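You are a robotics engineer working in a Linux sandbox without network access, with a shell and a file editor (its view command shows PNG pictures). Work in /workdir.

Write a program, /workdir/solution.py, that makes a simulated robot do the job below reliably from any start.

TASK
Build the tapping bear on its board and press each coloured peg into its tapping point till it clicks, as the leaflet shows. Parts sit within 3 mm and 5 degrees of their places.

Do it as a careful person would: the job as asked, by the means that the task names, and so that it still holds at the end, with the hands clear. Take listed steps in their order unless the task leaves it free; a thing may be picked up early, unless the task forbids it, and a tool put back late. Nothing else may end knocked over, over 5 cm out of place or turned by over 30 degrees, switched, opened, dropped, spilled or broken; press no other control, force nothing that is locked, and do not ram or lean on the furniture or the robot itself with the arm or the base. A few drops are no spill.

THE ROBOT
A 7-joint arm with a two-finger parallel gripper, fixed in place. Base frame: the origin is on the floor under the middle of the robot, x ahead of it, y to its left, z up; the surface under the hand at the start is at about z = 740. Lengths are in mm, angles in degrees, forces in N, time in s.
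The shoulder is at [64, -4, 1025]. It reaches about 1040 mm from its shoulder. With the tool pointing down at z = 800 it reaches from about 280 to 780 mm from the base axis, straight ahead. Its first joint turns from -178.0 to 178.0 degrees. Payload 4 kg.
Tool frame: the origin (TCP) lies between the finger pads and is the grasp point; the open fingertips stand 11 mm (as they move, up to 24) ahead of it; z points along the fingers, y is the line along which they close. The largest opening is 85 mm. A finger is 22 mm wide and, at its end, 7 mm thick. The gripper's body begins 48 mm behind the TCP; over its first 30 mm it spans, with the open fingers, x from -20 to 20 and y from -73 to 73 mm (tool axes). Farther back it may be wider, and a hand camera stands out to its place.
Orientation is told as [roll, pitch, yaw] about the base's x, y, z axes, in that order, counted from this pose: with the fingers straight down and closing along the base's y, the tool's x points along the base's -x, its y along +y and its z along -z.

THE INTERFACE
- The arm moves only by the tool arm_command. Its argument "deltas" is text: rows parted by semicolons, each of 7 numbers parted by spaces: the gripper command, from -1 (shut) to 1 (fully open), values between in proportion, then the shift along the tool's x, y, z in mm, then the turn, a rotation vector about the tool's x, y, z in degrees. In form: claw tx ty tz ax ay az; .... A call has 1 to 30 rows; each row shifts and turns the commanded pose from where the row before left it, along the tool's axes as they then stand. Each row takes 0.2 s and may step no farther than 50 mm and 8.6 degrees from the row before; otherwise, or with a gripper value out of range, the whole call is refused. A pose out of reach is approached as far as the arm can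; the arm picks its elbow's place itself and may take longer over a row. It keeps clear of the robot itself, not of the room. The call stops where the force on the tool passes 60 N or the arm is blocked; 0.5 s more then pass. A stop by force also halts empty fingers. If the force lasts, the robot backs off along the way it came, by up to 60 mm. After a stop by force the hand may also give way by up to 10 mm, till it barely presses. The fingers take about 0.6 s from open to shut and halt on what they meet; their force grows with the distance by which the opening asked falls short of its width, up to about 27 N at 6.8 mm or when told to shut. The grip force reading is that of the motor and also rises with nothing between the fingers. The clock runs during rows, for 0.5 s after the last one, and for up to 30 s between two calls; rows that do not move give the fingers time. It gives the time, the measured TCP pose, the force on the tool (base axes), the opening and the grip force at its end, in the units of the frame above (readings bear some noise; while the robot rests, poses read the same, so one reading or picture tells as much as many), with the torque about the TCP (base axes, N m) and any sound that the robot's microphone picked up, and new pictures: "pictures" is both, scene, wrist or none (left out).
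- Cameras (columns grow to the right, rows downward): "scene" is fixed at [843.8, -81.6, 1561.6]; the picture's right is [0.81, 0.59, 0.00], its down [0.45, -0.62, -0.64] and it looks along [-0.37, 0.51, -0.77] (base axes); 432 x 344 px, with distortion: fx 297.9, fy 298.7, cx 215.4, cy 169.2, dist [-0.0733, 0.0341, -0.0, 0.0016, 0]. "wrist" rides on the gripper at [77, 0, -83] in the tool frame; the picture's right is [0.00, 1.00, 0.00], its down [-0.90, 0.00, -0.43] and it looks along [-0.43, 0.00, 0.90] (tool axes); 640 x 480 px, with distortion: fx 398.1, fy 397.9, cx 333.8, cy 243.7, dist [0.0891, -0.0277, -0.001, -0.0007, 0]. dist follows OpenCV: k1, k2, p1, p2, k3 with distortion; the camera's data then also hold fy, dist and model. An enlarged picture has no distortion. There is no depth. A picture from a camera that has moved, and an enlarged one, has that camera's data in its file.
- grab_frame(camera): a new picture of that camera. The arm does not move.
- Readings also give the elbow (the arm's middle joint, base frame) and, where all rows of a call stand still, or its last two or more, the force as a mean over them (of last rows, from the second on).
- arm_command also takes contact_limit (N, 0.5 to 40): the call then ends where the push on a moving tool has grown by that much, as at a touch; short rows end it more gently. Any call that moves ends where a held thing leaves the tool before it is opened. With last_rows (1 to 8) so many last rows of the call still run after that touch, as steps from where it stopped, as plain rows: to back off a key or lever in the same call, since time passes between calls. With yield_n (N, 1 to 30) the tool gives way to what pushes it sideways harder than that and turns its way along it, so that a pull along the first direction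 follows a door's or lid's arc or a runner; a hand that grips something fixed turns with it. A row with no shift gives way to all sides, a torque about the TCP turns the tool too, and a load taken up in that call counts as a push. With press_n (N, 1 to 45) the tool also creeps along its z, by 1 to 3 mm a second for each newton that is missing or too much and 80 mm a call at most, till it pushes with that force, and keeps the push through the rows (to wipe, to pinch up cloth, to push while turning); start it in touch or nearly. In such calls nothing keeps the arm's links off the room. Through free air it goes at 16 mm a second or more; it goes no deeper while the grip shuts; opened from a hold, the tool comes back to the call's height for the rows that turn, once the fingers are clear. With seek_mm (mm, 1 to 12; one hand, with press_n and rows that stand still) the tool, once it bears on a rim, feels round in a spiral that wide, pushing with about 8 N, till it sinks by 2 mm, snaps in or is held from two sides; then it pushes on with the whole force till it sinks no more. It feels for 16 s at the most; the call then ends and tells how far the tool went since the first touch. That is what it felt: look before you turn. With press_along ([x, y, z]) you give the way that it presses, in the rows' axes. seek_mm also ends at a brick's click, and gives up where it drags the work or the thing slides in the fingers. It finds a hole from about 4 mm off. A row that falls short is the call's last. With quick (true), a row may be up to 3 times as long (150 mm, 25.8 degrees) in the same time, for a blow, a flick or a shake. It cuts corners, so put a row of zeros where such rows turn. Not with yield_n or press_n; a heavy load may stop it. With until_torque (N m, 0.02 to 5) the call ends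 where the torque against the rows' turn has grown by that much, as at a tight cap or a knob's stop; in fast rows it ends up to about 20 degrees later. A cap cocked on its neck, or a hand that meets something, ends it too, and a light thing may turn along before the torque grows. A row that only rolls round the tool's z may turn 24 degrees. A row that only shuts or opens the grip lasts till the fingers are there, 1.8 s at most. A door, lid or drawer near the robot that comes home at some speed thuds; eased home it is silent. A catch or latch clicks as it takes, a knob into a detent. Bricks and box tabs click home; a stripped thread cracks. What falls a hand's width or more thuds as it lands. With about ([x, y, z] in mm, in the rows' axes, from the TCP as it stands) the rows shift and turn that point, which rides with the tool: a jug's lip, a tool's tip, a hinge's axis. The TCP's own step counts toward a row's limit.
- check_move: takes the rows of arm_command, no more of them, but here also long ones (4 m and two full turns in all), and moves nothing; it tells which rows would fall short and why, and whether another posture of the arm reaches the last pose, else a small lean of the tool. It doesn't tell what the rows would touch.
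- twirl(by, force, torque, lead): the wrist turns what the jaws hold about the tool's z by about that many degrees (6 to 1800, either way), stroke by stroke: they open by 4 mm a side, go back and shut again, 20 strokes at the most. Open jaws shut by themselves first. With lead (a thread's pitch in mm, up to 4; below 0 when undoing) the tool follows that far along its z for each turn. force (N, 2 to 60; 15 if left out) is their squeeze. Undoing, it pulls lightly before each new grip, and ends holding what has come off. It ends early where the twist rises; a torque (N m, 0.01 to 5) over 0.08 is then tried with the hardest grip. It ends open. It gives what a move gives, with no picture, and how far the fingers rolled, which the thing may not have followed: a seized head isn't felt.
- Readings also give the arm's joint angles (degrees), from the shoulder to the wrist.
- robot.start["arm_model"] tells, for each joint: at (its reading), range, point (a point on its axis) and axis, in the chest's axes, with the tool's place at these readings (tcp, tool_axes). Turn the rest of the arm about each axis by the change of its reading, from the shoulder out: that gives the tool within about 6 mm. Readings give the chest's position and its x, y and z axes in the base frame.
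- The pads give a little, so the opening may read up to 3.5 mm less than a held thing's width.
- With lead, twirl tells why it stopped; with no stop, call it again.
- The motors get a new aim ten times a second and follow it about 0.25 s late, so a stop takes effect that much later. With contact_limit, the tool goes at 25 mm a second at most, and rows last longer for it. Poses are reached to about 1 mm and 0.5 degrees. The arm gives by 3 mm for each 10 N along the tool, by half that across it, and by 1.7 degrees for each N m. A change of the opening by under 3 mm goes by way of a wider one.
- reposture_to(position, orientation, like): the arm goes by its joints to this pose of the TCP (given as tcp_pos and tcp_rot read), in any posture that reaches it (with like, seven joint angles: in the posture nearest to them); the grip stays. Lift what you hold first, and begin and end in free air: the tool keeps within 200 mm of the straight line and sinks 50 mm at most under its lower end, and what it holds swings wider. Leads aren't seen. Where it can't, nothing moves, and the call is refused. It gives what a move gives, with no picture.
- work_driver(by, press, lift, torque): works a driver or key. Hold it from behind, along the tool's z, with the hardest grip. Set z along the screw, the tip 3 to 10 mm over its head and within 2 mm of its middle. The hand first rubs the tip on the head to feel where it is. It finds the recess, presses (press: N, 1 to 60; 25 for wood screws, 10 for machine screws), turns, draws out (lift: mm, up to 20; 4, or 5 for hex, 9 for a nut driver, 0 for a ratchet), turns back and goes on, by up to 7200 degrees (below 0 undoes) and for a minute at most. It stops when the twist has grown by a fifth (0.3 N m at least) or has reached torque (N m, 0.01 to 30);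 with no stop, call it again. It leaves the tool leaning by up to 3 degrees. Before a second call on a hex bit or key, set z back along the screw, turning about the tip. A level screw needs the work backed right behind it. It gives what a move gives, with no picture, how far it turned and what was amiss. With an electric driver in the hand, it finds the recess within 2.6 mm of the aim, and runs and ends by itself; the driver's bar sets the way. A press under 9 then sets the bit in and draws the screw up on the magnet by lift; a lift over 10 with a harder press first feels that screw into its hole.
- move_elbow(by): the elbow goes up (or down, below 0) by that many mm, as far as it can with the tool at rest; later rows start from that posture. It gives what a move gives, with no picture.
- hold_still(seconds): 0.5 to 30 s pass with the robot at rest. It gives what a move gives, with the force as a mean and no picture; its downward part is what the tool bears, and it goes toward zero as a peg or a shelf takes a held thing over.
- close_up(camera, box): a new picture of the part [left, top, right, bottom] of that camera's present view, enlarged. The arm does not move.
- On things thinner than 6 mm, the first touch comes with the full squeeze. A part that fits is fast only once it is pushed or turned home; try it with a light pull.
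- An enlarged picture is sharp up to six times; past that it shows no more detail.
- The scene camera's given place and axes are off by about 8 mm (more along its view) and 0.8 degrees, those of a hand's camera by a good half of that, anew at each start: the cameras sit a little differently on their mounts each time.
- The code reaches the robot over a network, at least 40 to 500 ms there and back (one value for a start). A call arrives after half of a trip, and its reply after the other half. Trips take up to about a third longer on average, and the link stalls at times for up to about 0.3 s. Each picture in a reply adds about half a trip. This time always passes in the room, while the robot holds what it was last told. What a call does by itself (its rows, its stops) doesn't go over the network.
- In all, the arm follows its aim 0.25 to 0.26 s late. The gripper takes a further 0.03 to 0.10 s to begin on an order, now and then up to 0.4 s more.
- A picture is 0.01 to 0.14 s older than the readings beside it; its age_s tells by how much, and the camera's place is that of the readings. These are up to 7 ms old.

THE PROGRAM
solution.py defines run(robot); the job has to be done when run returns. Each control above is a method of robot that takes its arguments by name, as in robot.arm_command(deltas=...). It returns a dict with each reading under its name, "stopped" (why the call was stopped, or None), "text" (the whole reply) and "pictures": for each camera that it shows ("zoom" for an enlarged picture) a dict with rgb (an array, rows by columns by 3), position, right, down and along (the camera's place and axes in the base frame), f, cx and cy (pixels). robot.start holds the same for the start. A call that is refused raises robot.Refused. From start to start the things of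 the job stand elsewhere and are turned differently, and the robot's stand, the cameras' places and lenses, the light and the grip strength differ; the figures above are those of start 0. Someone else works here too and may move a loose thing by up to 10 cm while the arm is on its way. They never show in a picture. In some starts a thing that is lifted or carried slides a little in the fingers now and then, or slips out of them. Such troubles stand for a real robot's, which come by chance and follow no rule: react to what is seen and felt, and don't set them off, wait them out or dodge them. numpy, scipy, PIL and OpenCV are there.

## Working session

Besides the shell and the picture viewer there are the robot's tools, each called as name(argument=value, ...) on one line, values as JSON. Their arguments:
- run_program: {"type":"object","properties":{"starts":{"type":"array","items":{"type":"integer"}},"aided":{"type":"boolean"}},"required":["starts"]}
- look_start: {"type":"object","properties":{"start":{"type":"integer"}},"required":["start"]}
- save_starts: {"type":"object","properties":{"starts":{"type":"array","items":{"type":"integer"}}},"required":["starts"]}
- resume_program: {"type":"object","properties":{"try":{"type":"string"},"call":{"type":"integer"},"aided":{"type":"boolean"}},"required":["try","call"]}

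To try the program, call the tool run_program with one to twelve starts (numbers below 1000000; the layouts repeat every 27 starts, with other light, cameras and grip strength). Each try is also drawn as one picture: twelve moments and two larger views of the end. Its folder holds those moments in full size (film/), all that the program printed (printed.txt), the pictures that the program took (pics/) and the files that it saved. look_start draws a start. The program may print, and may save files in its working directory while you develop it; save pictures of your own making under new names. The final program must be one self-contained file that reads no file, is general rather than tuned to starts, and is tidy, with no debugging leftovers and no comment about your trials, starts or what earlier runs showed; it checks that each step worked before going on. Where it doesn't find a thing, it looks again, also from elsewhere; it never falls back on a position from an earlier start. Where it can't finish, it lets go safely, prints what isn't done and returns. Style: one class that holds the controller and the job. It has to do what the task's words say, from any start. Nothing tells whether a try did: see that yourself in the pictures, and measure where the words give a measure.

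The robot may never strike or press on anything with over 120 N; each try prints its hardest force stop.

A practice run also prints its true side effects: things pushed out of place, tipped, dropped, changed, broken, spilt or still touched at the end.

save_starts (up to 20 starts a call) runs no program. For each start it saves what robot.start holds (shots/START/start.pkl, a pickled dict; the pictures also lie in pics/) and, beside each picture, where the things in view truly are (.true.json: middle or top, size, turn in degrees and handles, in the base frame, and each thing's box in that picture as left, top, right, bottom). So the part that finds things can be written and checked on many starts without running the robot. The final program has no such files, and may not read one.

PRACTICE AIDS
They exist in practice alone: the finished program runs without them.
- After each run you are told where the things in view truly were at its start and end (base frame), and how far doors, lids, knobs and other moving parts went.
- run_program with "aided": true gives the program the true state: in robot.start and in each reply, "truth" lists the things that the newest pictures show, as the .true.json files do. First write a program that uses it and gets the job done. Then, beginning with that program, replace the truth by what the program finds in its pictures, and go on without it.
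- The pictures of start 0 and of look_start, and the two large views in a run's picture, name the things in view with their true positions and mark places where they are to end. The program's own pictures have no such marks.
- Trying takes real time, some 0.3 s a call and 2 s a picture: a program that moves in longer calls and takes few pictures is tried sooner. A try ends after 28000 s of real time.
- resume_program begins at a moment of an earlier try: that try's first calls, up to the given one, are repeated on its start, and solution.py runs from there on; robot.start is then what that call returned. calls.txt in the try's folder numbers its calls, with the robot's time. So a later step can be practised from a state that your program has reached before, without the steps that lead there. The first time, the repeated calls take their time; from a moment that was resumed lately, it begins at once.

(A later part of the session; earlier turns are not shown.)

View /workdir/runs/031_start244/film.png

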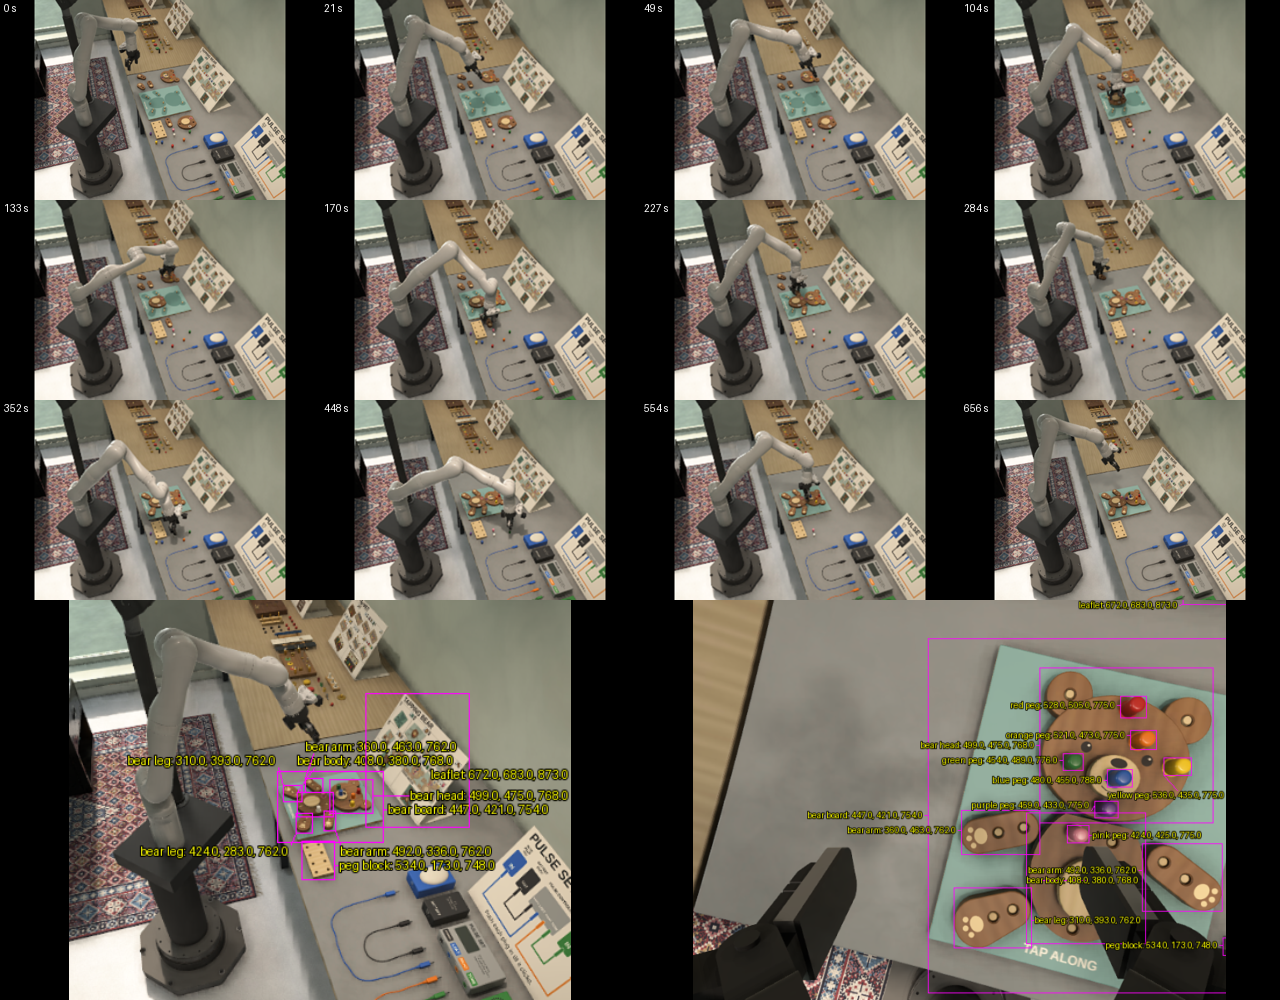

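View /workdir/runs/031_start244/pics/333_wrist.png

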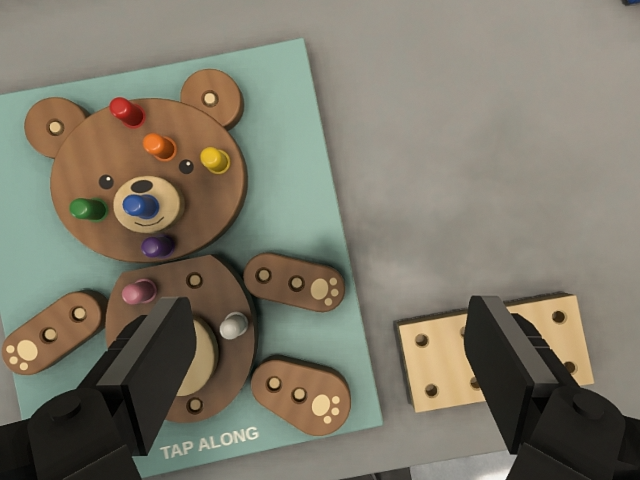

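run_program(starts=[252,253,254,255,256,257,258,259,260])

```text
start 252: the program ran to its end; ended at 585 s after 283 calls; force stops 0; side effects: none; picture: runs/032_start252/film.png
truly, at the start (base frame, mm): bear board middle [481.0, 467.0, 754.0], turned -45.0 degrees; bear body middle [724.0, 351.0, 754.0], turned -47.0 degrees; bear head middle [375.0, 727.0, 754.0], turned -56.0 degrees; bear arm middle [606.0, 302.0, 748.0], turned -17.0 degrees; bear arm middle [258.0, 655.0, 748.0], turned -56.0 degrees; bear leg middle [243.0, 539.0, 748.0], turned -114.0 degrees; bear leg middle [157.0, 616.0, 748.0], turned -123.0 degrees; red peg middle [653.0, 220.0, 755.0], turned -35.0 degrees; orange peg middle [719.0, 109.0, 755.0], turned 169.0 degrees; yellow peg middle [653.0, 156.0, 755.0], turned 143.0 degrees; green peg middle [807.0, 505.0, 755.0], turned -147.0 degrees; blue peg middle [750.0, 226.0, 755.0], turned 106.0 degrees; purple peg middle [717.0, 203.0, 755.0], turned 84.0 degrees; pink peg middle [331.0, 342.0, 755.0], turned 148.0 degrees; white peg middle [610.0, 103.0, 755.0], turned -128.0 degrees
truly, at the end (base frame, mm): bear board middle [481.0, 467.0, 754.0], turned -45.0 degrees; bear body middle [441.0, 426.0, 768.0], turned -45.0 degrees; bear head middle [533.0, 519.0, 768.0], turned -45.0 degrees; bear arm middle [525.0, 381.0, 762.0], turned -70.0 degrees; bear arm middle [395.0, 511.0, 762.0], turned 160.0 degrees; bear leg middle [455.0, 329.0, 762.0], turned -80.0 degrees; bear leg middle [343.0, 442.0, 762.0], turned 170.0 degrees; red peg middle [563.0, 549.0, 775.0], turned -5.0 degrees; orange peg middle [556.0, 517.0, 775.0], turned -161.0 degrees; yellow peg middle [570.0, 479.0, 775.0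], turned -172.0 degrees; green peg middle [489.0, 534.0, 775.0], turned 124.0 degrees; blue peg middle [514.0, 499.0, 787.0], turned 136.0 degrees; purple peg middle [493.0, 479.0, 775.0], turned 114.0 degrees; pink peg middle [457.0, 472.0, 775.0], turned 149.0 degrees; white peg middle [474.0, 400.0, 775.0], turned -158.0 degrees; peg block middle [569.0, 209.0, 748.0], turned -45.0 degrees
The bear is built and all its pegs are home.

start 253: the program ran to its end; ended at 738 s after 287 calls; force stops 0; side effects: none; picture: runs/032_start253/film.png
truly, at the start (base frame, mm): bear board middle [481.0, 396.0, 754.0], turned -45.0 degrees; bear body middle [763.0, 288.0, 754.0], turned -156.0 degrees; bear head middle [364.0, 635.0, 754.0], turned -51.0 degrees; bear arm middle [691.0, 55.0, 748.0], turned -102.0 degrees; bear arm middle [216.0, 584.0, 748.0], turned -148.0 degrees; bear leg middle [265.0, 482.0, 748.0], turned -136.0 degrees; bear leg middle [133.0, 497.0, 748.0], turned -21.0 degrees; red peg middle [614.0, 277.0, 755.0], turned 135.0 degrees; orange peg middle [581.0, 33.0, 755.0], turned -172.0 degrees; yellow peg middle [526.0, 87.0, 755.0], turned -92.0 degrees; green peg middle [481.0, 146.0, 755.0], turned -85.0 degrees; blue peg middle [597.0, 238.0, 755.0], turned -35.0 degrees; purple peg middle [667.0, 236.0, 755.0], turned 22.0 degrees; pink peg middle [761.0, 105.0, 755.0], turned 145.0 degrees; white peg middle [698.0, 195.0, 755.0], turned -119.0 degrees; peg block middle [569.0, 138.0, 748.0], turned -45.0 degrees
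truly, at the end (base frame, mm): bear board middle [481.0, 396.0, 754.0], turned -45.0 degrees; bear body middle [441.0, 355.0, 768.0], turned -45.0 degrees; bear head middle [533.0, 448.0, 768.0], turned -45.0 degrees; bear arm middle [525.0, 310.0, 762.0], turned -70.0 degrees; bear arm middle [395.0, 440.0, 762.0], turned 160.0 degrees; bear leg middle [455.0, 258.0, 762.0], turned -80.0 degrees; bear leg middle [343.0, 371.0, 762.0], turned 170.0 degrees; red peg middle [563.0, 478.0, 775.0], turned 149.0 degrees; orange peg middle [556.0, 446.0, 775.0], turned -142.0 degrees; yellow peg middle [570.0, 408.0, 775.0], turned -46.0 degrees; green peg middle [489.0, 463.0, 775.0], turned 79.0 degrees; blue peg middle [514.0, 429.0, 787.0], turned -20.0 degrees; purple peg middle [493.0, 408.0, 776.0], turned 98.0 degrees; pink peg middle [457.0, 401.0, 775.0], turned 174.0 degrees; white peg middle [474.0, 329.0, 775.0], turned -150.0 degrees; peg block middle [569.0, 138.0, 748.0], turned -45.0 degrees
The bear is built and all its pegs are home.

start 254: the program ran to its end; ended at 735 s after 297 calls; force stops 0; side effects: none; picture: runs/032_start254/film.png
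truly, at the start (base frame, mm): bear board middle [579.0, 400.0, 754.0], turned -46.0 degrees; bear body middle [810.0, 288.0, 754.0], turned -46.0 degrees; bear head middle [458.0, 667.0, 754.0], turned 124.0 degrees; bear arm middle [805.0, 125.0, 748.0], turned 25.0 degrees; bear arm middle [354.0, 569.0, 748.0], turned 139.0 degrees; bear leg middle [331.0, 452.0, 748.0], turned -106.0 degrees; bear leg middle [246.0, 533.0, 748.0], turned -20.0 degrees; red peg middle [728.0, 54.0, 755.0], turned 48.0 degrees; orange peg middle [724.0, 165.0, 755.0], turned -121.0 degrees; yellow peg middle [454.0, 249.0, 755.0], turned -173.0 degrees; green peg middle [556.0, 130.0, 755.0], turned -3.0 degrees; blue peg middle [750.0, 222.0, 755.0], turned -122.0 degrees; purple peg middle [330.0, 353.0, 755.0], turned 94.0 degrees; pink peg middle [702.0, 198.0, 755.0], turned 86.0 degrees; white peg middle [588.0, 92.0, 755.0], turned -155.0 degrees; peg block middle [640.0, 138.0, 748.0], turned -45.0 degrees
truly, at the end (base frame, mm): bear board middle [579.0, 400.0, 754.0], turned -46.0 degrees; bear body middle [538.0, 360.0, 768.0], turned -46.0 degrees; bear head middle [633.0, 451.0, 768.0], turned -46.0 degrees; bear arm middle [621.0, 313.0, 762.0], turned -71.0 degrees; bear arm middle [494.0, 446.0, 762.0], turned 158.0 degrees; bear leg middle [551.0, 263.0, 762.0], turned -81.0 degrees; bear leg middle [441.0, 379.0, 762.0], turned 168.0 degrees; red peg middle [664.0, 480.0, 775.0], turned 92.0 degrees; orange peg middle [655.0, 449.0, 775.0], turned -57.0 degrees; yellow peg middle [668.0, 410.0, 775.0], turned -70.0 degrees; green peg middle [589.0, 467.0, 775.0], turned 84.0 degrees; blue peg middle [613.0, 432.0, 788.0], turned -108.0 degrees; purple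 peg middle [592.0, 412.0, 775.0], turned 78.0 degrees; pink peg middle [556.0, 405.0, 775.0], turned 115.0 degrees; white peg middle [570.0, 333.0, 775.0], turned 173.0 degrees; leaflet middle [861.0, 585.0, 873.0], turned -52.0 degrees
The bear is built and all its pegs are home.

start 255: the program ran to its end; ended at 681 s after 292 calls; force stops 0; side effects: none; picture: runs/032_start255/film.png
truly, at the start (base frame, mm): bear board middle [416.0, 413.0, 754.0], turned -43.0 degrees; bear body middle [626.0, 289.0, 754.0], turned -36.0 degrees; bear head middle [373.0, 746.0, 754.0], turned 74.0 degrees; bear arm middle [516.0, 223.0, 748.0], turned 129.0 degrees; bear arm middle [244.0, 557.0, 748.0], turned 136.0 degrees; bear leg middle [156.0, 450.0, 748.0], turned -138.0 degrees; bear leg middle [71.0, 567.0, 748.0], turned 146.0 degrees; red peg middle [578.0, 147.0, 755.0], turned -62.0 degrees; orange peg middle [447.0, 114.0, 755.0], turned -106.0 degrees; yellow peg middle [585.0, 44.0, 755.0], turned 9.0 degrees; green peg middle [556.0, 56.0, 747.0], turned 54.0 degrees; blue peg middle [643.0, 145.0, 755.0], turned -52.0 degrees; purple peg middle [316.0, 242.0, 755.0], turned 72.0 degrees; pink peg middle [551.0, 3.0, 755.0], turned 100.0 degrees; white peg middle [416.0, 155.0, 755.0], turned -71.0 degrees
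truly, at the end (base frame, mm): bear board middle [416.0, 413.0, 754.0], turned -43.0 degrees; bear body middle [377.0, 372.0, 768.0], turned -43.0 degrees; bear head middle [467.0, 467.0, 768.0], turned -43.0 degrees; bear arm middle [462.0, 329.0, 762.0], turned -68.0 degrees; bear arm middle [329.0, 455.0, 762.0], turned 162.0 degrees; bear leg middle [395.0, 275.0, 762.0], turned -78.0 degrees; bear leg middle [279.0, 385.0, 762.0], turned 171.0 degrees; red peg middle [497.0, 498.0, 775.0], turned -30.0 degrees; orange peg middle [490.0, 466.0, 775.0], turned -74.0 degrees; yellow peg middle [505.0, 428.0, 775.0], turned 71.0 degrees; green peg middle [423.0, 481.0, 775.0], turned 60.0 degrees; blue peg middle [448.0, 447.0, 787.0], turned -21.0 degrees; purple peg middle [428.0, 425.0, 776.0], turned 74.0 degrees; pink peg middle [393.0, 418.0, 775.0], turned 147.0 degrees; white peg middle [411.0, 347.0, 776.0], turned 50.0 degrees; leaflet middle [678.0, 581.0, 873.0], turned -44.0 degrees
The bear is built and all its pegs are home.

start 256: the program ran to its end; ended at 628 s after 286 calls; force stops 0; side effects: none; picture: runs/032_start256/film.png
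truly, at the start (base frame, mm): bear board middle [447.0, 384.0, 754.0], turned -43.0 degrees; bear body middle [737.0, 268.0, 754.0], turned 6.0 degrees; bear head middle [312.0, 603.0, 754.0], turned -52.0 degrees; bear arm middle [631.0, 197.0, 748.0], turned -29.0 degrees; bear arm middle [200.0, 529.0, 748.0], turned 108.0 degrees; bear leg middle [151.0, 385.0, 748.0], turned 148.0 degrees; bear leg middle [105.0, 485.0, 748.0], turned -146.0 degrees; red peg middle [630.0, -40.0, 755.0], turned -11.0 degrees; orange peg middle [716.0, 119.0, 755.0], turned 58.0 degrees; yellow peg middle [340.0, 188.0, 755.0], turned -39.0 degrees; green peg middle [610.0, 126.0, 755.0], turned -135.0 degrees; blue peg middle [450.0, 82.0, 755.0], turned -126.0 degrees; purple peg middle [657.0, 111.0, 755.0], turned -170.0 degrees; pink peg middle [657.0, 5.0, 755.0], turned -170.0 degrees; white peg middle [593.0, 0.0, 755.0], turned 118.0 degrees; peg block middle [534.0, 103.0, 748.0], turned -45.0 degrees
truly, at the end (base frame, mm): bear board middle [447.0, 384.0, 754.0], turned -43.0 degrees; bear body middle [409.0, 342.0, 768.0], turned -43.0 degrees; bear head middle [498.0, 438.0, 768.0], turned -43.0 degrees; bear arm middle [494.0, 299.0, 762.0], turned -68.0 degrees; bear arm middle [359.0, 425.0, 762.0], turned 162.0 degrees; bear leg middle [427.0, 245.0, 762.0], turned -77.0 degrees; bear leg middle [310.0, 353.0, 762.0], turned 172.0 degrees; red peg middle [527.0, 469.0, 775.0], turned 36.0 degrees; orange peg middle [520.0, 437.0, 775.0], turned 75.0 degrees; yellow peg middle [536.0, 400.0, 775.0], turned -6.0 degrees; green peg middle [453.0, 452.0, 775.0], turned -44.0 degrees; blue peg middle [479.0, 418.0, 787.0], turned -93.0 degrees; purple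 peg middle [459.0, 396.0, 775.0], turned -139.0 degrees; pink peg middle [424.0, 388.0, 775.0], turned -123.0 degrees; white peg middle [443.0, 317.0, 775.0], turned 104.0 degrees; leaflet middle [733.0, 569.0, 873.0], turned -44.0 degrees
The bear is built and all its pegs are home.

start 257: the program ran to its end; ended at 793 s after 349 calls; force stops 0; side effects: none; picture: runs/032_start257/film.png
truly, at the start (base frame, mm): bear board middle [495.0, 398.0, 754.0], turned -42.0 degrees; bear body middle [719.0, 301.0, 754.0], turned -36.0 degrees; bear head middle [367.0, 641.0, 754.0], turned -61.0 degrees; bear arm middle [654.0, 206.0, 748.0], turned -40.0 degrees; bear arm middle [287.0, 531.0, 748.0], turned 135.0 degrees; bear leg middle [259.0, 443.0, 748.0], turned -136.0 degrees; bear leg middle [203.0, 501.0, 748.0], turned -143.0 degrees; red peg middle [552.0, 74.0, 755.0], turned -126.0 degrees; orange peg middle [616.0, 185.0, 747.0], turned -45.0 degrees; yellow peg middle [589.0, 20.0, 755.0], turned -5.0 degrees; green peg middle [741.0, 108.0, 755.0], turned -55.0 degrees; blue peg middle [748.0, 190.0, 755.0], turned 2.0 degrees; purple peg middle [573.0, 225.0, 755.0], turned 122.0 degrees; pink peg middle [445.0, 179.0, 755.0], turned -135.0 degrees; white peg middle [718.0, 67.0, 755.0], turned -80.0 degrees
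truly, at the end (base frame, mm): bear board middle [495.0, 398.0, 754.0], turned -42.0 degrees; bear body middle [457.0, 356.0, 768.0], turned -43.0 degrees; bear head middle [545.0, 453.0, 768.0], turned -42.0 degrees; bear arm middle [543.0, 313.0, 762.0], turned -67.0 degrees; bear arm middle [407.0, 438.0, 762.0], turned 163.0 degrees; bear leg middle [476.0, 259.0, 762.0], turned -77.0 degrees; bear leg middle [359.0, 367.0, 762.0], turned 172.0 degrees; red peg middle [574.0, 484.0, 775.0], turned -123.0 degrees; orange peg middle [567.0, 452.0, 775.0], turned 46.0 degrees; yellow peg middle [583.0, 414.0, 776.0], turned -172.0 degrees; green peg middle [500.0, 466.0, 775.0], turned 52.0 degrees; blue peg middle [526.0, 432.0, 787.0], turned 21.0 degrees; purple peg middle [506.0, 411.0, 775.0], turned 139.0 degrees; pink peg middle [471.0, 402.0, 775.0], turned -118.0 degrees; white peg middle [491.0, 331.0, 775.0], turned -94.0 degrees; leaflet middle [648.0, 705.0, 873.0], turned -35.0 degrees
The bear is built and all its pegs are home.

start 258: the program ran to its end; ended at 754 s after 331 calls; force stops 0; side effects: none; picture: runs/032_start258/film.png
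truly, at the start (base frame, mm): bear board middle [670.0, 240.0, 754.0], turned -90.0 degrees; bear body middle [714.0, 11.0, 754.0], turned 20.0 degrees; bear head middle [755.0, 497.0, 754.0], turned -104.0 degrees; bear arm middle [582.0, -150.0, 748.0], turned -6.0 degrees; bear arm middle [631.0, 570.0, 748.0], turned 84.0 degrees; bear leg middle [564.0, 475.0, 748.0], turned -164.0 degrees; bear leg middle [532.0, 563.0, 748.0], turned -174.0 degrees; red peg middle [786.0, -116.0, 755.0], turned -130.0 degrees; orange peg middle [482.0, 138.0, 755.0], turned 5.0 degrees; yellow peg middle [610.0, 50.0, 755.0], turned -156.0 degrees; green peg middle [477.0, -2.0, 755.0], turned 150.0 degrees; blue peg middle [523.0, -102.0, 755.0], turned -153.0 degrees; purple peg middle [702.0, -133.0, 755.0], turned 93.0 degrees; pink peg middle [516.0, 77.0, 755.0], turned -27.0 degrees; white peg middle [482.0, 75.0, 755.0], turned -101.0 degrees; peg block middle [550.0, -5.0, 748.0], turned -90.0 degrees
truly, at the end (base frame, mm): bear board middle [670.0, 240.0, 754.0], turned -90.0 degrees; bear body middle [613.0, 240.0, 768.0], turned -90.0 degrees; bear head middle [744.0, 240.0, 768.0], turned -90.0 degrees; bear arm middle [640.0, 148.0, 762.0], turned -115.0 degrees; bear arm middle [640.0, 332.0, 762.0], turned 115.0 degrees; bear leg middle [555.0, 161.0, 762.0], turned -125.0 degrees; bear leg middle [555.0, 320.0, 762.0], turned 124.0 degrees; red peg middle [787.0, 240.0, 776.0], turned -86.0 degrees; orange peg middle [759.0, 223.0, 776.0], turned 65.0 degrees; yellow peg middle [742.0, 186.0, 775.0], turned 25.0 degrees; green peg middle [724.0, 282.0, 775.0], turned 45.0 degrees; blue peg middle [717.0, 240.0, 787.0], turned -79.0 degrees; purple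 peg middle [687.0, 240.0, 775.0], turned 109.0 degrees; pink peg middle [657.0, 260.0, 775.0], turned -42.0 degrees; white peg middle [618.0, 198.0, 775.0], turned -11.0 degrees; leaflet middle [971.0, 270.0, 873.0], turned -93.0 degrees
head: it slipped out of the fingers
yellow peg: it slipped out of the fingers
The bear is built and all its pegs are home.

start 259: the program ran to its end; ended at 729 s after 326 calls; force stops 0; side effects: none; picture: runs/032_start259/film.png
truly, at the start (base frame, mm): bear board middle [410.0, 396.0, 754.0], turned -45.0 degrees; bear body middle [687.0, 258.0, 754.0], turned 158.0 degrees; bear head middle [367.0, 727.0, 754.0], turned -134.0 degrees; bear arm middle [547.0, 203.0, 748.0], turned -44.0 degrees; bear arm middle [263.0, 545.0, 748.0], turned 135.0 degrees; bear leg middle [166.0, 450.0, 748.0], turned -117.0 degrees; bear leg middle [76.0, 511.0, 748.0], turned 28.0 degrees; red peg middle [589.0, 140.0, 755.0], turned -119.0 degrees; orange peg middle [313.0, 224.0, 755.0], turned -116.0 degrees; yellow peg middle [634.0, 153.0, 755.0], turned 123.0 degrees; green peg middle [211.0, 321.0, 755.0], turned -52.0 degrees; blue peg middle [583.0, 10.0, 755.0], turned -146.0 degrees; purple peg middle [561.0, 284.0, 755.0], turned -171.0 degrees; pink peg middle [606.0, 61.0, 755.0], turned -79.0 degrees; white peg middle [508.0, 257.0, 755.0], turned -76.0 degrees; peg block middle [499.0, 138.0, 748.0], turned -45.0 degrees
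truly, at the end (base frame, mm): bear board middle [410.0, 396.0, 754.0], turned -45.0 degrees; bear body middle [370.0, 356.0, 768.0], turned -45.0 degrees; bear head middle [462.0, 448.0, 768.0], turned -45.0 degrees; bear arm middle [454.0, 309.0, 762.0], turned -70.0 degrees; bear arm middle [324.0, 440.0, 762.0], turned 160.0 degrees; bear leg middle [384.0, 258.0, 762.0], turned -80.0 degrees; bear leg middle [272.0, 370.0, 762.0], turned 170.0 degrees; red peg middle [492.0, 478.0, 775.0], turned -90.0 degrees; orange peg middle [485.0, 447.0, 775.0], turned -116.0 degrees; yellow peg middle [499.0, 408.0, 775.0], turned 167.0 degrees; green peg middle [418.0, 463.0, 775.0], turned -157.0 degrees; blue peg middle [443.0, 429.0, 787.0], turned -109.0 degrees; purple peg middle [422.0, 408.0, 775.0], turned -157.0 degrees; pink peg middle [386.0, 401.0, 776.0], turned -35.0 degrees; white peg middle [403.0, 329.0, 775.0], turned 102.0 degrees; leaflet middle [714.0, 540.0, 873.0], turned -42.0 degrees
right arm: it slipped out of the fingers
The bear is built and all its pegs are home.

start 260: the program ran to its end; ended at 694 s after 294 calls; force stops 0; side effects: none; picture: runs/032_start260/film.png
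truly, at the start (base frame, mm): bear board middle [406.0, 408.0, 754.0], turned -48.0 degrees; bear body middle [648.0, 289.0, 754.0], turned -31.0 degrees; bear head middle [281.0, 637.0, 754.0], turned -49.0 degrees; bear arm middle [572.0, 199.0, 748.0], turned -61.0 degrees; bear arm middle [198.0, 514.0, 748.0], turned 134.0 degrees; bear leg middle [141.0, 465.0, 748.0], turned -136.0 degrees; bear leg middle [108.0, 575.0, 748.0], turned 50.0 degrees; red peg middle [638.0, 152.0, 755.0], turned 87.0 degrees; orange peg middle [568.0, 17.0, 755.0], turned 89.0 degrees; yellow peg middle [341.0, 192.0, 755.0], turned 149.0 degrees; green peg middle [455.0, 110.0, 755.0], turned 136.0 degrees; blue peg middle [695.0, 162.0, 755.0], turned -107.0 degrees; purple peg middle [642.0, 50.0, 755.0], turned -143.0 degrees; pink peg middle [506.0, 259.0, 755.0], turned 5.0 degrees; white peg middle [617.0, 77.0, 755.0], turned 37.0 degrees; peg block middle [499.0, 138.0, 748.0], turned -45.0 degrees
truly, at the end (base frame, mm): bear board middle [406.0, 408.0, 754.0], turned -48.0 degrees; bear body middle [364.0, 370.0, 768.0], turned -48.0 degrees; bear head middle [462.0, 458.0, 768.0], turned -48.0 degrees; bear arm middle [445.0, 320.0, 762.0], turned -73.0 degrees; bear arm middle [322.0, 456.0, 762.0], turned 157.0 degrees; bear leg middle [374.0, 271.0, 762.0], turned -82.0 degrees; bear leg middle [267.0, 390.0, 762.0], turned 167.0 degrees; red peg middle [493.0, 486.0, 775.0], turned 113.0 degrees; orange peg middle [484.0, 455.0, 775.0], turned 131.0 degrees; yellow peg middle [496.0, 416.0, 775.0], turned 176.0 degrees; green peg middle [418.0, 475.0, 775.0], turned 73.0 degrees; blue peg middle [441.0, 439.0, 787.0], turned -79.0 degrees; purple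 peg middle [419.0, 419.0, 776.0], turned -71.0 degrees; pink peg middle [383.0, 414.0, 775.0], turned 17.0 degrees; white peg middle [395.0, 342.0, 775.0], turned 6.0 degrees; leaflet middle [703.0, 604.0, 873.0], turned -59.0 degrees
head: the fingers missed the head
The bear is built and all its pegs are home.
```

run_program(starts=[261,262,263,264,265,266,267,268,269])

```text
start 261: the program ran to its end; ended at 595 s after 280 calls; force stops 0; side effects: none; picture: runs/033_start261/film.png
truly, at the start (base frame, mm): bear board middle [437.0, 360.0, 754.0], turned -46.0 degrees; bear body middle [682.0, 287.0, 754.0], turned -38.0 degrees; bear head middle [360.0, 654.0, 754.0], turned -42.0 degrees; bear arm middle [740.0, 142.0, 748.0], turned -135.0 degrees; bear arm middle [238.0, 567.0, 748.0], turned 108.0 degrees; bear leg middle [198.0, 427.0, 748.0], turned -151.0 degrees; bear leg middle [126.0, 500.0, 748.0], turned -74.0 degrees; red peg middle [676.0, 88.0, 755.0], turned -127.0 degrees; orange peg middle [623.0, 47.0, 755.0], turned 102.0 degrees; yellow peg middle [463.0, 153.0, 755.0], turned 47.0 degrees; green peg middle [573.0, 174.0, 755.0], turned 55.0 degrees; blue peg middle [640.0, -53.0, 755.0], turned 155.0 degrees; purple peg middle [364.0, 169.0, 755.0], turned -169.0 degrees; pink peg middle [450.0, 107.0, 755.0], turned -156.0 degrees; white peg middle [651.0, 171.0, 755.0], turned -103.0 degrees; peg block middle [534.0, 103.0, 748.0], turned -45.0 degrees
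truly, at the end (base frame, mm): bear board middle [436.0, 360.0, 754.0], turned -46.0 degrees; bear body middle [396.0, 320.0, 768.0], turned -46.0 degrees; bear head middle [490.0, 411.0, 768.0], turned -46.0 degrees; bear arm middle [479.0, 273.0, 762.0], turned -71.0 degrees; bear arm middle [351.0, 405.0, 762.0], turned 159.0 degrees; bear leg middle [409.0, 223.0, 762.0], turned -80.0 degrees; bear leg middle [298.0, 336.0, 762.0], turned 169.0 degrees; red peg middle [520.0, 441.0, 776.0], turned -97.0 degrees; orange peg middle [512.0, 409.0, 775.0], turned 146.0 degrees; yellow peg middle [525.0, 371.0, 776.0], turned 90.0 degrees; green peg middle [446.0, 427.0, 775.0], turned 159.0 degrees; blue peg middle [469.0, 392.0, 788.0], turned -160.0 degrees; purple peg middle [448.0, 372.0, 775.0], turned -155.0 degrees; pink peg middle [413.0, 365.0, 775.0], turned -127.0 degrees; white peg middle [428.0, 293.0, 775.0], turned -148.0 degrees; peg block middle [534.0, 103.0, 748.0], turned -45.0 degrees
The bear is built and all its pegs are home.

start 262: the program ran to its end; ended at 2048 s after 724 calls; force stops 0; side effects: none; picture: runs/033_start262/film.png
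truly, at the start (base frame, mm): bear board middle [496.0, 498.0, 754.0], turned -49.0 degrees; bear body middle [698.0, 370.0, 754.0], turned -32.0 degrees; bear head middle [359.0, 738.0, 754.0], turned 123.0 degrees; bear arm middle [795.0, 261.0, 748.0], turned 149.0 degrees; bear arm middle [302.0, 618.0, 748.0], turned 125.0 degrees; bear leg middle [210.0, 540.0, 748.0], turned -10.0 degrees; bear leg middle [215.0, 677.0, 748.0], turned -131.0 degrees; red peg middle [563.0, 131.0, 755.0], turned 153.0 degrees; orange peg middle [737.0, 227.0, 755.0], turned -120.0 degrees; yellow peg middle [669.0, 161.0, 755.0], turned 156.0 degrees; green peg middle [653.0, 260.0, 755.0], turned 51.0 degrees; blue peg middle [608.0, 284.0, 755.0], turned 45.0 degrees; purple peg middle [456.0, 217.0, 755.0], turned 62.0 degrees; pink peg middle [644.0, 119.0, 755.0], turned 69.0 degrees; white peg middle [516.0, 169.0, 755.0], turned -51.0 degrees
truly, at the end (base frame, mm): bear board middle [496.0, 498.0, 754.0], turned -49.0 degrees; bear body middle [453.0, 461.0, 768.0], turned -49.0 degrees; bear head middle [553.0, 546.0, 768.0], turned -49.0 degrees; bear arm middle [533.0, 408.0, 762.0], turned -74.0 degrees; bear arm middle [413.0, 548.0, 762.0], turned 156.0 degrees; bear leg middle [460.0, 362.0, 762.0], turned -84.0 degrees; bear leg middle [357.0, 484.0, 762.0], turned 165.0 degrees; orange peg middle [575.0, 542.0, 775.0], turned -35.0 degrees; yellow peg middle [586.0, 503.0, 775.0], turned -164.0 degrees; purple peg middle [509.0, 509.0, 775.0], turned 73.0 degrees; blue plug middle [834.0, 200.0, 746.0], turned -45.0 degrees; blue palm pad middle [928.0, 295.0, 770.0], turned -45.0 degrees; peg block middle [569.0, 209.0, 748.0], turned -45.0 degrees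; black plug middle [910.0, 121.0, 746.0], turned -45.0 degrees; battery pack middle [1003.0, 214.0, 763.0], turned -45.0 degrees; blue lead middle [817.0, 7.0, 742.0]
head: it slipped out of the fingers
orange peg: it slipped out of the fingers
head: the head is not to be seen
head: the head is not to be seen
head: the head is not to be seen
head: the head is not to be seen
head: the head is not to be seen
head: the head is not to be seen
head: the head is not to be seen
head: the head is not to be seen
head: the head is not to be seen
head: the head is not to be seen
head: the head is not to be seen
head: the head is not to be seen
head: the head is not to be seen
head: the head is not to be seen
head: the head is not to be seen
head: the head is not to be seen
head: the head is not to be seen
Not done: head

start 263: the program ran to its end; ended at 659 s after 311 calls; force stops 0; side effects: none; picture: runs/033_start263/film.png
truly, at the start (base frame, mm): bear board middle [494.0, 476.0, 754.0], turned -46.0 degrees; bear body middle [744.0, 358.0, 754.0], turned -120.0 degrees; bear head middle [359.0, 713.0, 754.0], turned -56.0 degrees; bear arm middle [631.0, 278.0, 748.0], turned -41.0 degrees; bear arm middle [267.0, 619.0, 748.0], turned 137.0 degrees; bear leg middle [232.0, 530.0, 748.0], turned -139.0 degrees; bear leg middle [173.0, 602.0, 748.0], turned -122.0 degrees; red peg middle [675.0, 211.0, 755.0], turned -69.0 degrees; orange peg middle [453.0, 254.0, 755.0], turned -56.0 degrees; yellow peg middle [509.0, 187.0, 755.0], turned -127.0 degrees; green peg middle [722.0, 147.0, 755.0], turned -95.0 degrees; blue peg middle [601.0, 347.0, 755.0], turned -135.0 degrees; purple peg middle [722.0, 215.0, 755.0], turned -146.0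 degrees; pink peg middle [759.0, 230.0, 755.0], turned -89.0 degrees; white peg middle [537.0, 302.0, 747.0], turned -140.0 degrees; peg block middle [579.0, 208.0, 748.0], turned -48.0 degrees
truly, at the end (base frame, mm): bear board middle [494.0, 476.0, 754.0], turned -46.0 degrees; bear body middle [454.0, 437.0, 768.0], turned -45.0 degrees; bear head middle [547.0, 528.0, 768.0], turned -46.0 degrees; bear arm middle [537.0, 390.0, 762.0], turned -70.0 degrees; bear arm middle [408.0, 520.0, 762.0], turned 160.0 degrees; bear leg middle [467.0, 339.0, 762.0], turned -80.0 degrees; bear leg middle [356.0, 453.0, 762.0], turned 169.0 degrees; red peg middle [577.0, 558.0, 775.0], turned -39.0 degrees; orange peg middle [569.0, 526.0, 775.0], turned -102.0 degrees; yellow peg middle [583.0, 488.0, 775.0], turned -53.0 degrees; green peg middle [503.0, 543.0, 775.0], turned -6.0 degrees; blue peg middle [527.0, 509.0, 787.0], turned -121.0 degrees; purple peg middle [506.0, 488.0, 775.0], turned -117.0 degrees; pink peg middle [471.0, 482.0, 775.0], turned -59.0 degrees; white peg middle [486.0, 410.0, 775.0], turned -164.0 degrees; peg block middle [579.0, 208.0, 748.0], turned -48.0 degrees
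The bear is built and all its pegs are home.

start 264: the program ran to its end; ended at 595 s after 285 calls; force stops 0; side effects: none; picture: runs/033_start264/film.png
truly, at the start (base frame, mm): bear board middle [481.0, 467.0, 754.0], turned -45.0 degrees; bear body middle [752.0, 376.0, 754.0], turned 121.0 degrees; bear head middle [379.0, 712.0, 754.0], turned -50.0 degrees; bear arm middle [732.0, 173.0, 748.0], turned -4.0 degrees; bear arm middle [279.0, 642.0, 748.0], turned 147.0 degrees; bear leg middle [251.0, 522.0, 748.0], turned -112.0 degrees; bear leg middle [164.0, 582.0, 748.0], turned -136.0 degrees; red peg middle [629.0, 353.0, 755.0], turned 101.0 degrees; orange peg middle [638.0, 72.0, 755.0], turned 72.0 degrees; yellow peg middle [617.0, 294.0, 755.0], turned -145.0 degrees; green peg middle [506.0, 188.0, 755.0], turned 114.0 degrees; blue peg middle [674.0, 57.0, 755.0], turned -63.0 degrees; purple peg middle [378.0, 315.0, 755.0], turned -57.0 degrees; pink peg middle [649.0, 279.0, 755.0], turned -55.0 degrees; white peg middle [704.0, 277.0, 755.0], turned 172.0 degrees
truly, at the end (base frame, mm): bear board middle [481.0, 467.0, 754.0], turned -45.0 degrees; bear body middle [441.0, 427.0, 768.0], turned -45.0 degrees; bear head middle [534.0, 519.0, 768.0], turned -45.0 degrees; bear arm middle [525.0, 380.0, 762.0], turned -70.0 degrees; bear arm middle [395.0, 511.0, 762.0], turned 160.0 degrees; bear leg middle [456.0, 329.0, 762.0], turned -79.0 degrees; bear leg middle [343.0, 442.0, 762.0], turned 170.0 degrees; red peg middle [564.0, 549.0, 775.0], turned 116.0 degrees; orange peg middle [556.0, 517.0, 775.0], turned 117.0 degrees; yellow peg middle [570.0, 479.0, 775.0], turned -85.0 degrees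; green peg middle [489.0, 534.0, 775.0], turned 159.0 degrees; blue peg middle [514.0, 499.0, 787.0], turned -18.0 degrees; purple peg middle [493.0, 478.0, 775.0], turned -57.0 degrees; pink peg middle [458.0, 472.0, 775.0], turned -40.0 degrees; white peg middle [474.0, 401.0, 775.0], turned 127.0 degrees; leaflet middle [697.0, 748.0, 873.0], turned -47.0 degrees
The bear is built and all its pegs are home.

start 265: the program ran to its end; ended at 688 s after 282 calls; force stops 0; side effects: none; picture: runs/033_start265/film.png
truly, at the start (base frame, mm): bear board middle [445.0, 361.0, 754.0], turned -45.0 degrees; bear body middle [677.0, 269.0, 754.0], turned 34.0 degrees; bear head middle [329.0, 599.0, 754.0], turned -51.0 degrees; bear arm middle [738.0, 147.0, 748.0], turned -113.0 degrees; bear arm middle [212.0, 541.0, 748.0], turned 137.0 degrees; bear leg middle [182.0, 409.0, 748.0], turned 105.0 degrees; bear leg middle [116.0, 496.0, 748.0], turned 155.0 degrees; red peg middle [330.0, 207.0, 755.0], turned 175.0 degrees; orange peg middle [502.0, 36.0, 755.0], turned 65.0 degrees; yellow peg middle [591.0, 203.0, 755.0], turned 110.0 degrees; green peg middle [424.0, 127.0, 755.0], turned -116.0 degrees; blue peg middle [637.0, 13.0, 755.0], turned -29.0 degrees; purple peg middle [672.0, 115.0, 755.0], turned -21.0 degrees; pink peg middle [469.0, 80.0, 755.0], turned -48.0 degrees; white peg middle [688.0, 38.0, 755.0], turned -11.0 degrees; peg block middle [534.0, 103.0, 748.0], turned -45.0 degrees
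truly, at the end (base frame, mm): bear board middle [445.0, 361.0, 754.0], turned -45.0 degrees; bear body middle [405.0, 320.0, 768.0], turned -45.0 degrees; bear head middle [498.0, 413.0, 768.0], turned -45.0 degrees; bear arm middle [490.0, 274.0, 762.0], turned -70.0 degrees; bear arm middle [359.0, 405.0, 762.0], turned 160.0 degrees; bear leg middle [420.0, 223.0, 762.0], turned -79.0 degrees; bear leg middle [307.0, 335.0, 762.0], turned 170.0 degrees; red peg middle [528.0, 443.0, 776.0], turned -140.0 degrees; orange peg middle [520.0, 411.0, 775.0], turned 94.0 degrees; yellow peg middle [534.0, 373.0, 776.0], turned 155.0 degrees; green peg middle [454.0, 428.0, 775.0], turned -162.0 degrees; blue peg middle [478.0, 394.0, 787.0], turned 16.0 degrees; purple peg middle [457.0, 373.0, 775.0], turned 9.0 degrees; pink peg middle [422.0, 366.0, 775.0], turned -18.0 degrees; white peg middle [438.0, 294.0, 775.0], turned -41.0 degrees; peg block middle [534.0, 103.0, 748.0], turned -45.0 degrees
The bear is built and all its pegs are home.

start 266: the program ran to its end; ended at 713 s after 288 calls; force stops 0; side effects: none; picture: runs/033_start266/film.png
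truly, at the start (base frame, mm): bear board middle [540.0, 373.0, 754.0], turned -42.0 degrees; bear body middle [828.0, 275.0, 754.0], turned -160.0 degrees; bear head middle [405.0, 612.0, 754.0], turned -53.0 degrees; bear arm middle [747.0, 40.0, 748.0], turned -172.0 degrees; bear arm middle [287.0, 533.0, 748.0], turned 145.0 degrees; bear leg middle [275.0, 422.0, 748.0], turned -163.0 degrees; bear leg middle [198.0, 490.0, 748.0], turned -110.0 degrees; red peg middle [608.0, 17.0, 755.0], turned 109.0 degrees; orange peg middle [663.0, -16.0, 755.0], turned 45.0 degrees; yellow peg middle [452.0, 183.0, 755.0], turned 132.0 degrees; green peg middle [511.0, 102.0, 755.0], turned 15.0 degrees; blue peg middle [732.0, 191.0, 755.0], turned 155.0 degrees; purple peg middle [803.0, 156.0, 755.0], turned 123.0 degrees; pink peg middle [489.0, 148.0, 755.0], turned 154.0 degrees; white peg middle [716.0, 137.0, 755.0], turned -14.0 degrees; peg block middle [605.0, 103.0, 748.0], turned -45.0 degrees
truly, at the end (base frame, mm): bear board middle [540.0, 373.0, 754.0], turned -42.0 degrees; bear body middle [502.0, 330.0, 768.0], turned -42.0 degrees; bear head middle [590.0, 428.0, 768.0], turned -42.0 degrees; bear arm middle [588.0, 289.0, 762.0], turned -67.0 degrees; bear arm middle [452.0, 413.0, 762.0], turned 162.0 degrees; bear leg middle [522.0, 234.0, 762.0], turned -77.0 degrees; bear leg middle [404.0, 341.0, 762.0], turned 172.0 degrees; red peg middle [619.0, 459.0, 775.0], turned 142.0 degrees; orange peg middle [612.0, 427.0, 776.0], turned 77.0 degrees; yellow peg middle [629.0, 390.0, 775.0], turned 150.0 degrees; green peg middle [545.0, 440.0, 775.0], turned -28.0 degrees; blue peg middle [572.0, 407.0, 787.0], turned 173.0 degrees; purple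 peg middle [552.0, 385.0, 775.0], turned 156.0 degrees; pink peg middle [517.0, 376.0, 775.0], turned -173.0 degrees; white peg middle [537.0, 306.0, 775.0], turned -41.0 degrees; leaflet middle [673.0, 666.0, 873.0], turned -52.0 degrees
The bear is built and all its pegs are home.

start 267: the program ran to its end; ended at 625 s after 288 calls; force stops 0; side effects: none; picture: runs/033_start267/film.png
truly, at the start (base frame, mm): bear board middle [421.0, 479.0, 754.0], turned -46.0 degrees; bear body middle [671.0, 393.0, 754.0], turned -48.0 degrees; bear head middle [290.0, 702.0, 754.0], turned -50.0 degrees; bear arm middle [610.0, 244.0, 748.0], turned 126.0 degrees; bear arm middle [216.0, 595.0, 748.0], turned 137.0 degrees; bear leg middle [173.0, 521.0, 748.0], turned -142.0 degrees; bear leg middle [100.0, 581.0, 748.0], turned -42.0 degrees; red peg middle [575.0, 58.0, 755.0], turned 74.0 degrees; orange peg middle [539.0, 291.0, 755.0], turned -175.0 degrees; yellow peg middle [478.0, 131.0, 755.0], turned 31.0 degrees; green peg middle [760.0, 357.0, 755.0], turned 102.0 degrees; blue peg middle [689.0, 196.0, 755.0], turned 31.0 degrees; purple peg middle [263.0, 360.0, 755.0], turned -140.0 degrees; pink peg middle [352.0, 281.0, 755.0], turned -115.0 degrees; white peg middle [640.0, 179.0, 755.0], turned -40.0 degrees; peg block middle [499.0, 209.0, 748.0], turned -45.0 degrees
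truly, at the end (base frame, mm): bear board middle [421.0, 479.0, 754.0], turned -46.0 degrees; bear body middle [380.0, 439.0, 768.0], turned -46.0 degrees; bear head middle [475.0, 530.0, 768.0], turned -46.0 degrees; bear arm middle [463.0, 391.0, 762.0], turned -71.0 degrees; bear arm middle [336.0, 524.0, 762.0], turned 159.0 degrees; bear leg middle [394.0, 341.0, 762.0], turned -81.0 degrees; bear leg middle [283.0, 456.0, 762.0], turned 168.0 degrees; red peg middle [505.0, 560.0, 775.0], turned 118.0 degrees; orange peg middle [497.0, 528.0, 775.0], turned -161.0 degrees; yellow peg middle [511.0, 490.0, 775.0], turned 75.0 degrees; green peg middle [431.0, 546.0, 776.0], turned 56.0 degrees; blue peg middle [455.0, 511.0, 787.0], turned 60.0 degrees; purple peg middle [434.0, 490.0, 776.0], turned -141.0 degrees; pink peg middle [398.0, 484.0, 775.0], turned -116.0 degrees; white peg middle [413.0, 412.0, 775.0], turned -72.0 degrees; leaflet middle [590.0, 769.0, 873.0], turned -32.0 degrees
head: the fingers met something beside the head
The bear is built and all its pegs are home.

start 268: the program ran to its end; ended at 641 s after 284 calls; force stops 0; side effects: none; picture: runs/033_start268/film.png
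truly, at the start (base frame, mm): bear board middle [520.0, 190.0, 754.0], turned -90.0 degrees; bear body middle [688.0, -75.0, 754.0], turned 71.0 degrees; bear head middle [647.0, 438.0, 754.0], turned -95.0 degrees; bear arm middle [512.0, -125.0, 748.0], turned 173.0 degrees; bear arm middle [492.0, 475.0, 748.0], turned 82.0 degrees; bear leg middle [386.0, 411.0, 748.0], turned -172.0 degrees; bear leg middle [390.0, 527.0, 748.0], turned 123.0 degrees; red peg middle [330.0, 124.0, 755.0], turned -153.0 degrees; orange peg middle [330.0, -20.0, 755.0], turned 113.0 degrees; yellow peg middle [482.0, -54.0, 755.0], turned 133.0 degrees; green peg middle [502.0, -19.0, 755.0], turned -2.0 degrees; blue peg middle [542.0, 18.0, 755.0], turned 116.0 degrees; purple peg middle [706.0, 187.0, 755.0], turned -66.0 degrees; pink peg middle [370.0, -154.0, 755.0], turned 105.0 degrees; white peg middle [526.0, -62.0, 755.0], turned 99.0 degrees; blue plug middle [581.0, -248.0, 746.0], turned -90.0 degrees
truly, at the end (base frame, mm): bear board middle [520.0, 190.0, 754.0], turned -90.0 degrees; bear body middle [463.0, 190.0, 768.0], turned -90.0 degrees; bear head middle [594.0, 190.0, 768.0], turned -90.0 degrees; bear arm middle [490.0, 98.0, 762.0], turned -115.0 degrees; bear arm middle [490.0, 282.0, 762.0], turned 115.0 degrees; bear leg middle [405.0, 111.0, 762.0], turned -125.0 degrees; bear leg middle [404.0, 270.0, 762.0], turned 125.0 degrees; red peg middle [637.0, 190.0, 775.0], turned -153.0 degrees; orange peg middle [609.0, 173.0, 775.0], turned 113.0 degrees; yellow peg middle [592.0, 136.0, 775.0], turned 134.0 degrees; green peg middle [574.0, 232.0, 776.0], turned 58.0 degrees; blue peg middle [567.0, 190.0, 787.0], turned 132.0 degrees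; purple peg middle [537.0, 190.0, 775.0], turned -111.0 degrees; pink peg middle [507.0, 211.0, 775.0], turned 135.0 degrees; white peg middle [468.0, 149.0, 776.0], turned -142.0 degrees; leaflet middle [836.0, 229.0, 873.0], turned -90.0 degrees
The bear is built and all its pegs are home.

start 269: the program ran to its end; ended at 660 s after 283 calls; force stops 0; side effects: none; picture: runs/033_start269/film.png
truly, at the start (base frame, mm): bear board middle [445.0, 431.0, 754.0], turned -45.0 degrees; bear body middle [737.0, 349.0, 754.0], turned 147.0 degrees; bear head middle [370.0, 709.0, 754.0], turned -141.0 degrees; bear arm middle [704.0, 175.0, 748.0], turned -151.0 degrees; bear arm middle [264.0, 603.0, 748.0], turned 120.0 degrees; bear leg middle [201.0, 479.0, 748.0], turned 174.0 degrees; bear leg middle [146.0, 577.0, 748.0], turned -57.0 degrees; red peg middle [589.0, 65.0, 755.0], turned 88.0 degrees; orange peg middle [525.0, 103.0, 755.0], turned 84.0 degrees; yellow peg middle [587.0, 249.0, 755.0], turned -15.0 degrees; green peg middle [646.0, 262.0, 755.0], turned -81.0 degrees; blue peg middle [632.0, 196.0, 755.0], turned -164.0 degrees; purple peg middle [489.0, 136.0, 755.0], turned -170.0 degrees; pink peg middle [638.0, 45.0, 755.0], turned -47.0 degrees; white peg middle [608.0, 303.0, 755.0], turned 3.0 degrees
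truly, at the end (base frame, mm): bear board middle [445.0, 431.0, 754.0], turned -45.0 degrees; bear body middle [405.0, 391.0, 768.0], turned -45.0 degrees; bear head middle [498.0, 484.0, 768.0], turned -45.0 degrees; bear arm middle [490.0, 345.0, 762.0], turned -70.0 degrees; bear arm middle [359.0, 475.0, 762.0], turned 160.0 degrees; bear leg middle [420.0, 294.0, 762.0], turned -80.0 degrees; bear leg middle [307.0, 406.0, 762.0], turned 170.0 degrees; red peg middle [528.0, 514.0, 775.0], turned 132.0 degrees; orange peg middle [520.0, 482.0, 775.0], turned 114.0 degrees; yellow peg middle [534.0, 444.0, 775.0], turned 15.0 degrees; green peg middle [454.0, 499.0, 775.0], turned 9.0 degrees; blue peg middle [478.0, 464.0, 787.0], turned -134.0 degrees; purple peg middle [457.0, 444.0, 776.0], turned -140.0 degrees; pink peg middle [422.0, 436.0, 775.0], turned -2.0 degrees; white peg middle [438.0, 364.0, 776.0], turned -42.0 degrees; leaflet middle [659.0, 709.0, 873.0], turned -44.0 degrees
The bear is built and all its pegs are home.
```

```bash
cd /workdir && cmp solution.py dev/sol.py && ls runs/033_start262/pics | sort -n | grep png | tr '\n' ' ' | cut -c1-1500; echo; ls runs/033_start262/film; grep -v arm_command runs/033_start262/calls.txt | head -20; sed -n 300,400p runs/033_start262/calls.txt | awk '{printf "%s:%s ", $1, $2}'
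```

```text
000_scene.png 000_wrist.png 004_scene.png 005_wrist.png 006_wrist.png 008_wrist.png 009_wrist.png 011_wrist.png 012_wrist.png 013_wrist.png 015_wrist.png 016_wrist.png 018_wrist.png 019_wrist.png 020_wrist.png 022_wrist.png 023_wrist.png 024_wrist.png 026_wrist.png 027_wrist.png 028_wrist.png 030_wrist.png 031_wrist.png 036_wrist.png 037_wrist.png 050_wrist.png 051_wrist.png 052_wrist.png 054_wrist.png 059_wrist.png 060_wrist.png 063_wrist.png 064_wrist.png 065_wrist.png 070_wrist.png 071_wrist.png 083_wrist.png 084_wrist.png 095_wrist.png 096_wrist.png 098_wrist.png 099_wrist.png 103_wrist.png 105_wrist.png 116_wrist.png 117_wrist.png 118_wrist.png 120_wrist.png 124_wrist.png 125_wrist.png 136_wrist.png 138_wrist.png 139_wrist.png 140_wrist.png 145_wrist.png 146_wrist.png 157_wrist.png 158_wrist.png 159_wrist.png 160_wrist.png 165_wrist.png 166_wrist.png 178_wrist.png 179_wrist.png 180_wrist.png 181_wrist.png 186_wrist.png 187_wrist.png 199_wrist.png 200_wrist.png 201_wrist.png 202_wrist.png 203_wrist.png 208_wrist.png 209_wrist.png 211_wrist.png 212_wrist.png 213_wrist.png 215_wrist.png 216_wrist.png 217_wrist.png 218_wrist.png 220_wrist.png 221_wrist.png 225_wrist.png 226_wrist.png 233_wrist.png 234_wrist.png 235_wrist.png 240_wrist.png 241_wrist.png 248_wrist.png 250_wrist.png 251_wrist.png 255_wrist.png 256_wrist.png 268_wrist.png 269_wrist.png 270_wrist.png 271_wrist.png 272_wrist.png 277_wrist.png 278_wrist.png 289_wrist.png 290_wrist.png 291_wrist.png 296_wrist.png 29

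00_0s.png
01_47s.png
02_117s.png
03_205s.png
04_316s.png
05_489s.png
06_672s.png
07_933s.png
08_1173s.png
09_1465s.png
10_1719s.png
11_2048s.png
2 6.4 s reposture_to
3 6.4 s grab_frame
300:657.2 301:658.4 302:659.5 303:660.7 304:662.7 305:665.8 306:668.5 307:671.9 308:673.4 309:679.2 310:682.1 311:683.4 312:684.6 313:686.1 314:692.4 315:694.1 316:695.2 317:696.4 318:697.5 319:698.7 320:700.0 321:701.1 322:702.3 323:703.4 324:705.4 325:707.8 326:710.0 327:715.8 328:718.0 329:729.9 330:732.0 331:734.1 332:736.2 333:738.3 334:740.8 335:743.0 336:745.1 337:747.2 338:749.3 339:782.3 340:784.7 341:792.6 342:795.3 343:796.7 344:797.9 345:799.4 346:803.7 347:805.3 348:806.5 349:807.6 350:808.8 351:810.0 352:811.1 353:812.3 354:813.4 355:814.6 356:816.6 357:819.9 358:822.4 359:824.6 360:827.9 361:829.5 362:832.8 363:834.7 364:836.6 365:840.6 366:842.1 367:851.1 368:853.2 369:855.3 370:857.4 371:859.5 372:861.9 373:864.2 374:866.3 375:868.4 376:870.5 377:885.2 378:887.3 379:889.4 380:891.4 381:893.5 382:896.0 383:898.0 384:900.3 385:902.4 386:904.4 387:919.7 388:922.0 389:924.0 390:926.1 391:928.2 392:930.2 393:932.7 394:935.0 395:937.1 396:939.2 397:941.3 398:954.3 399:956.4 400:958.5 
```

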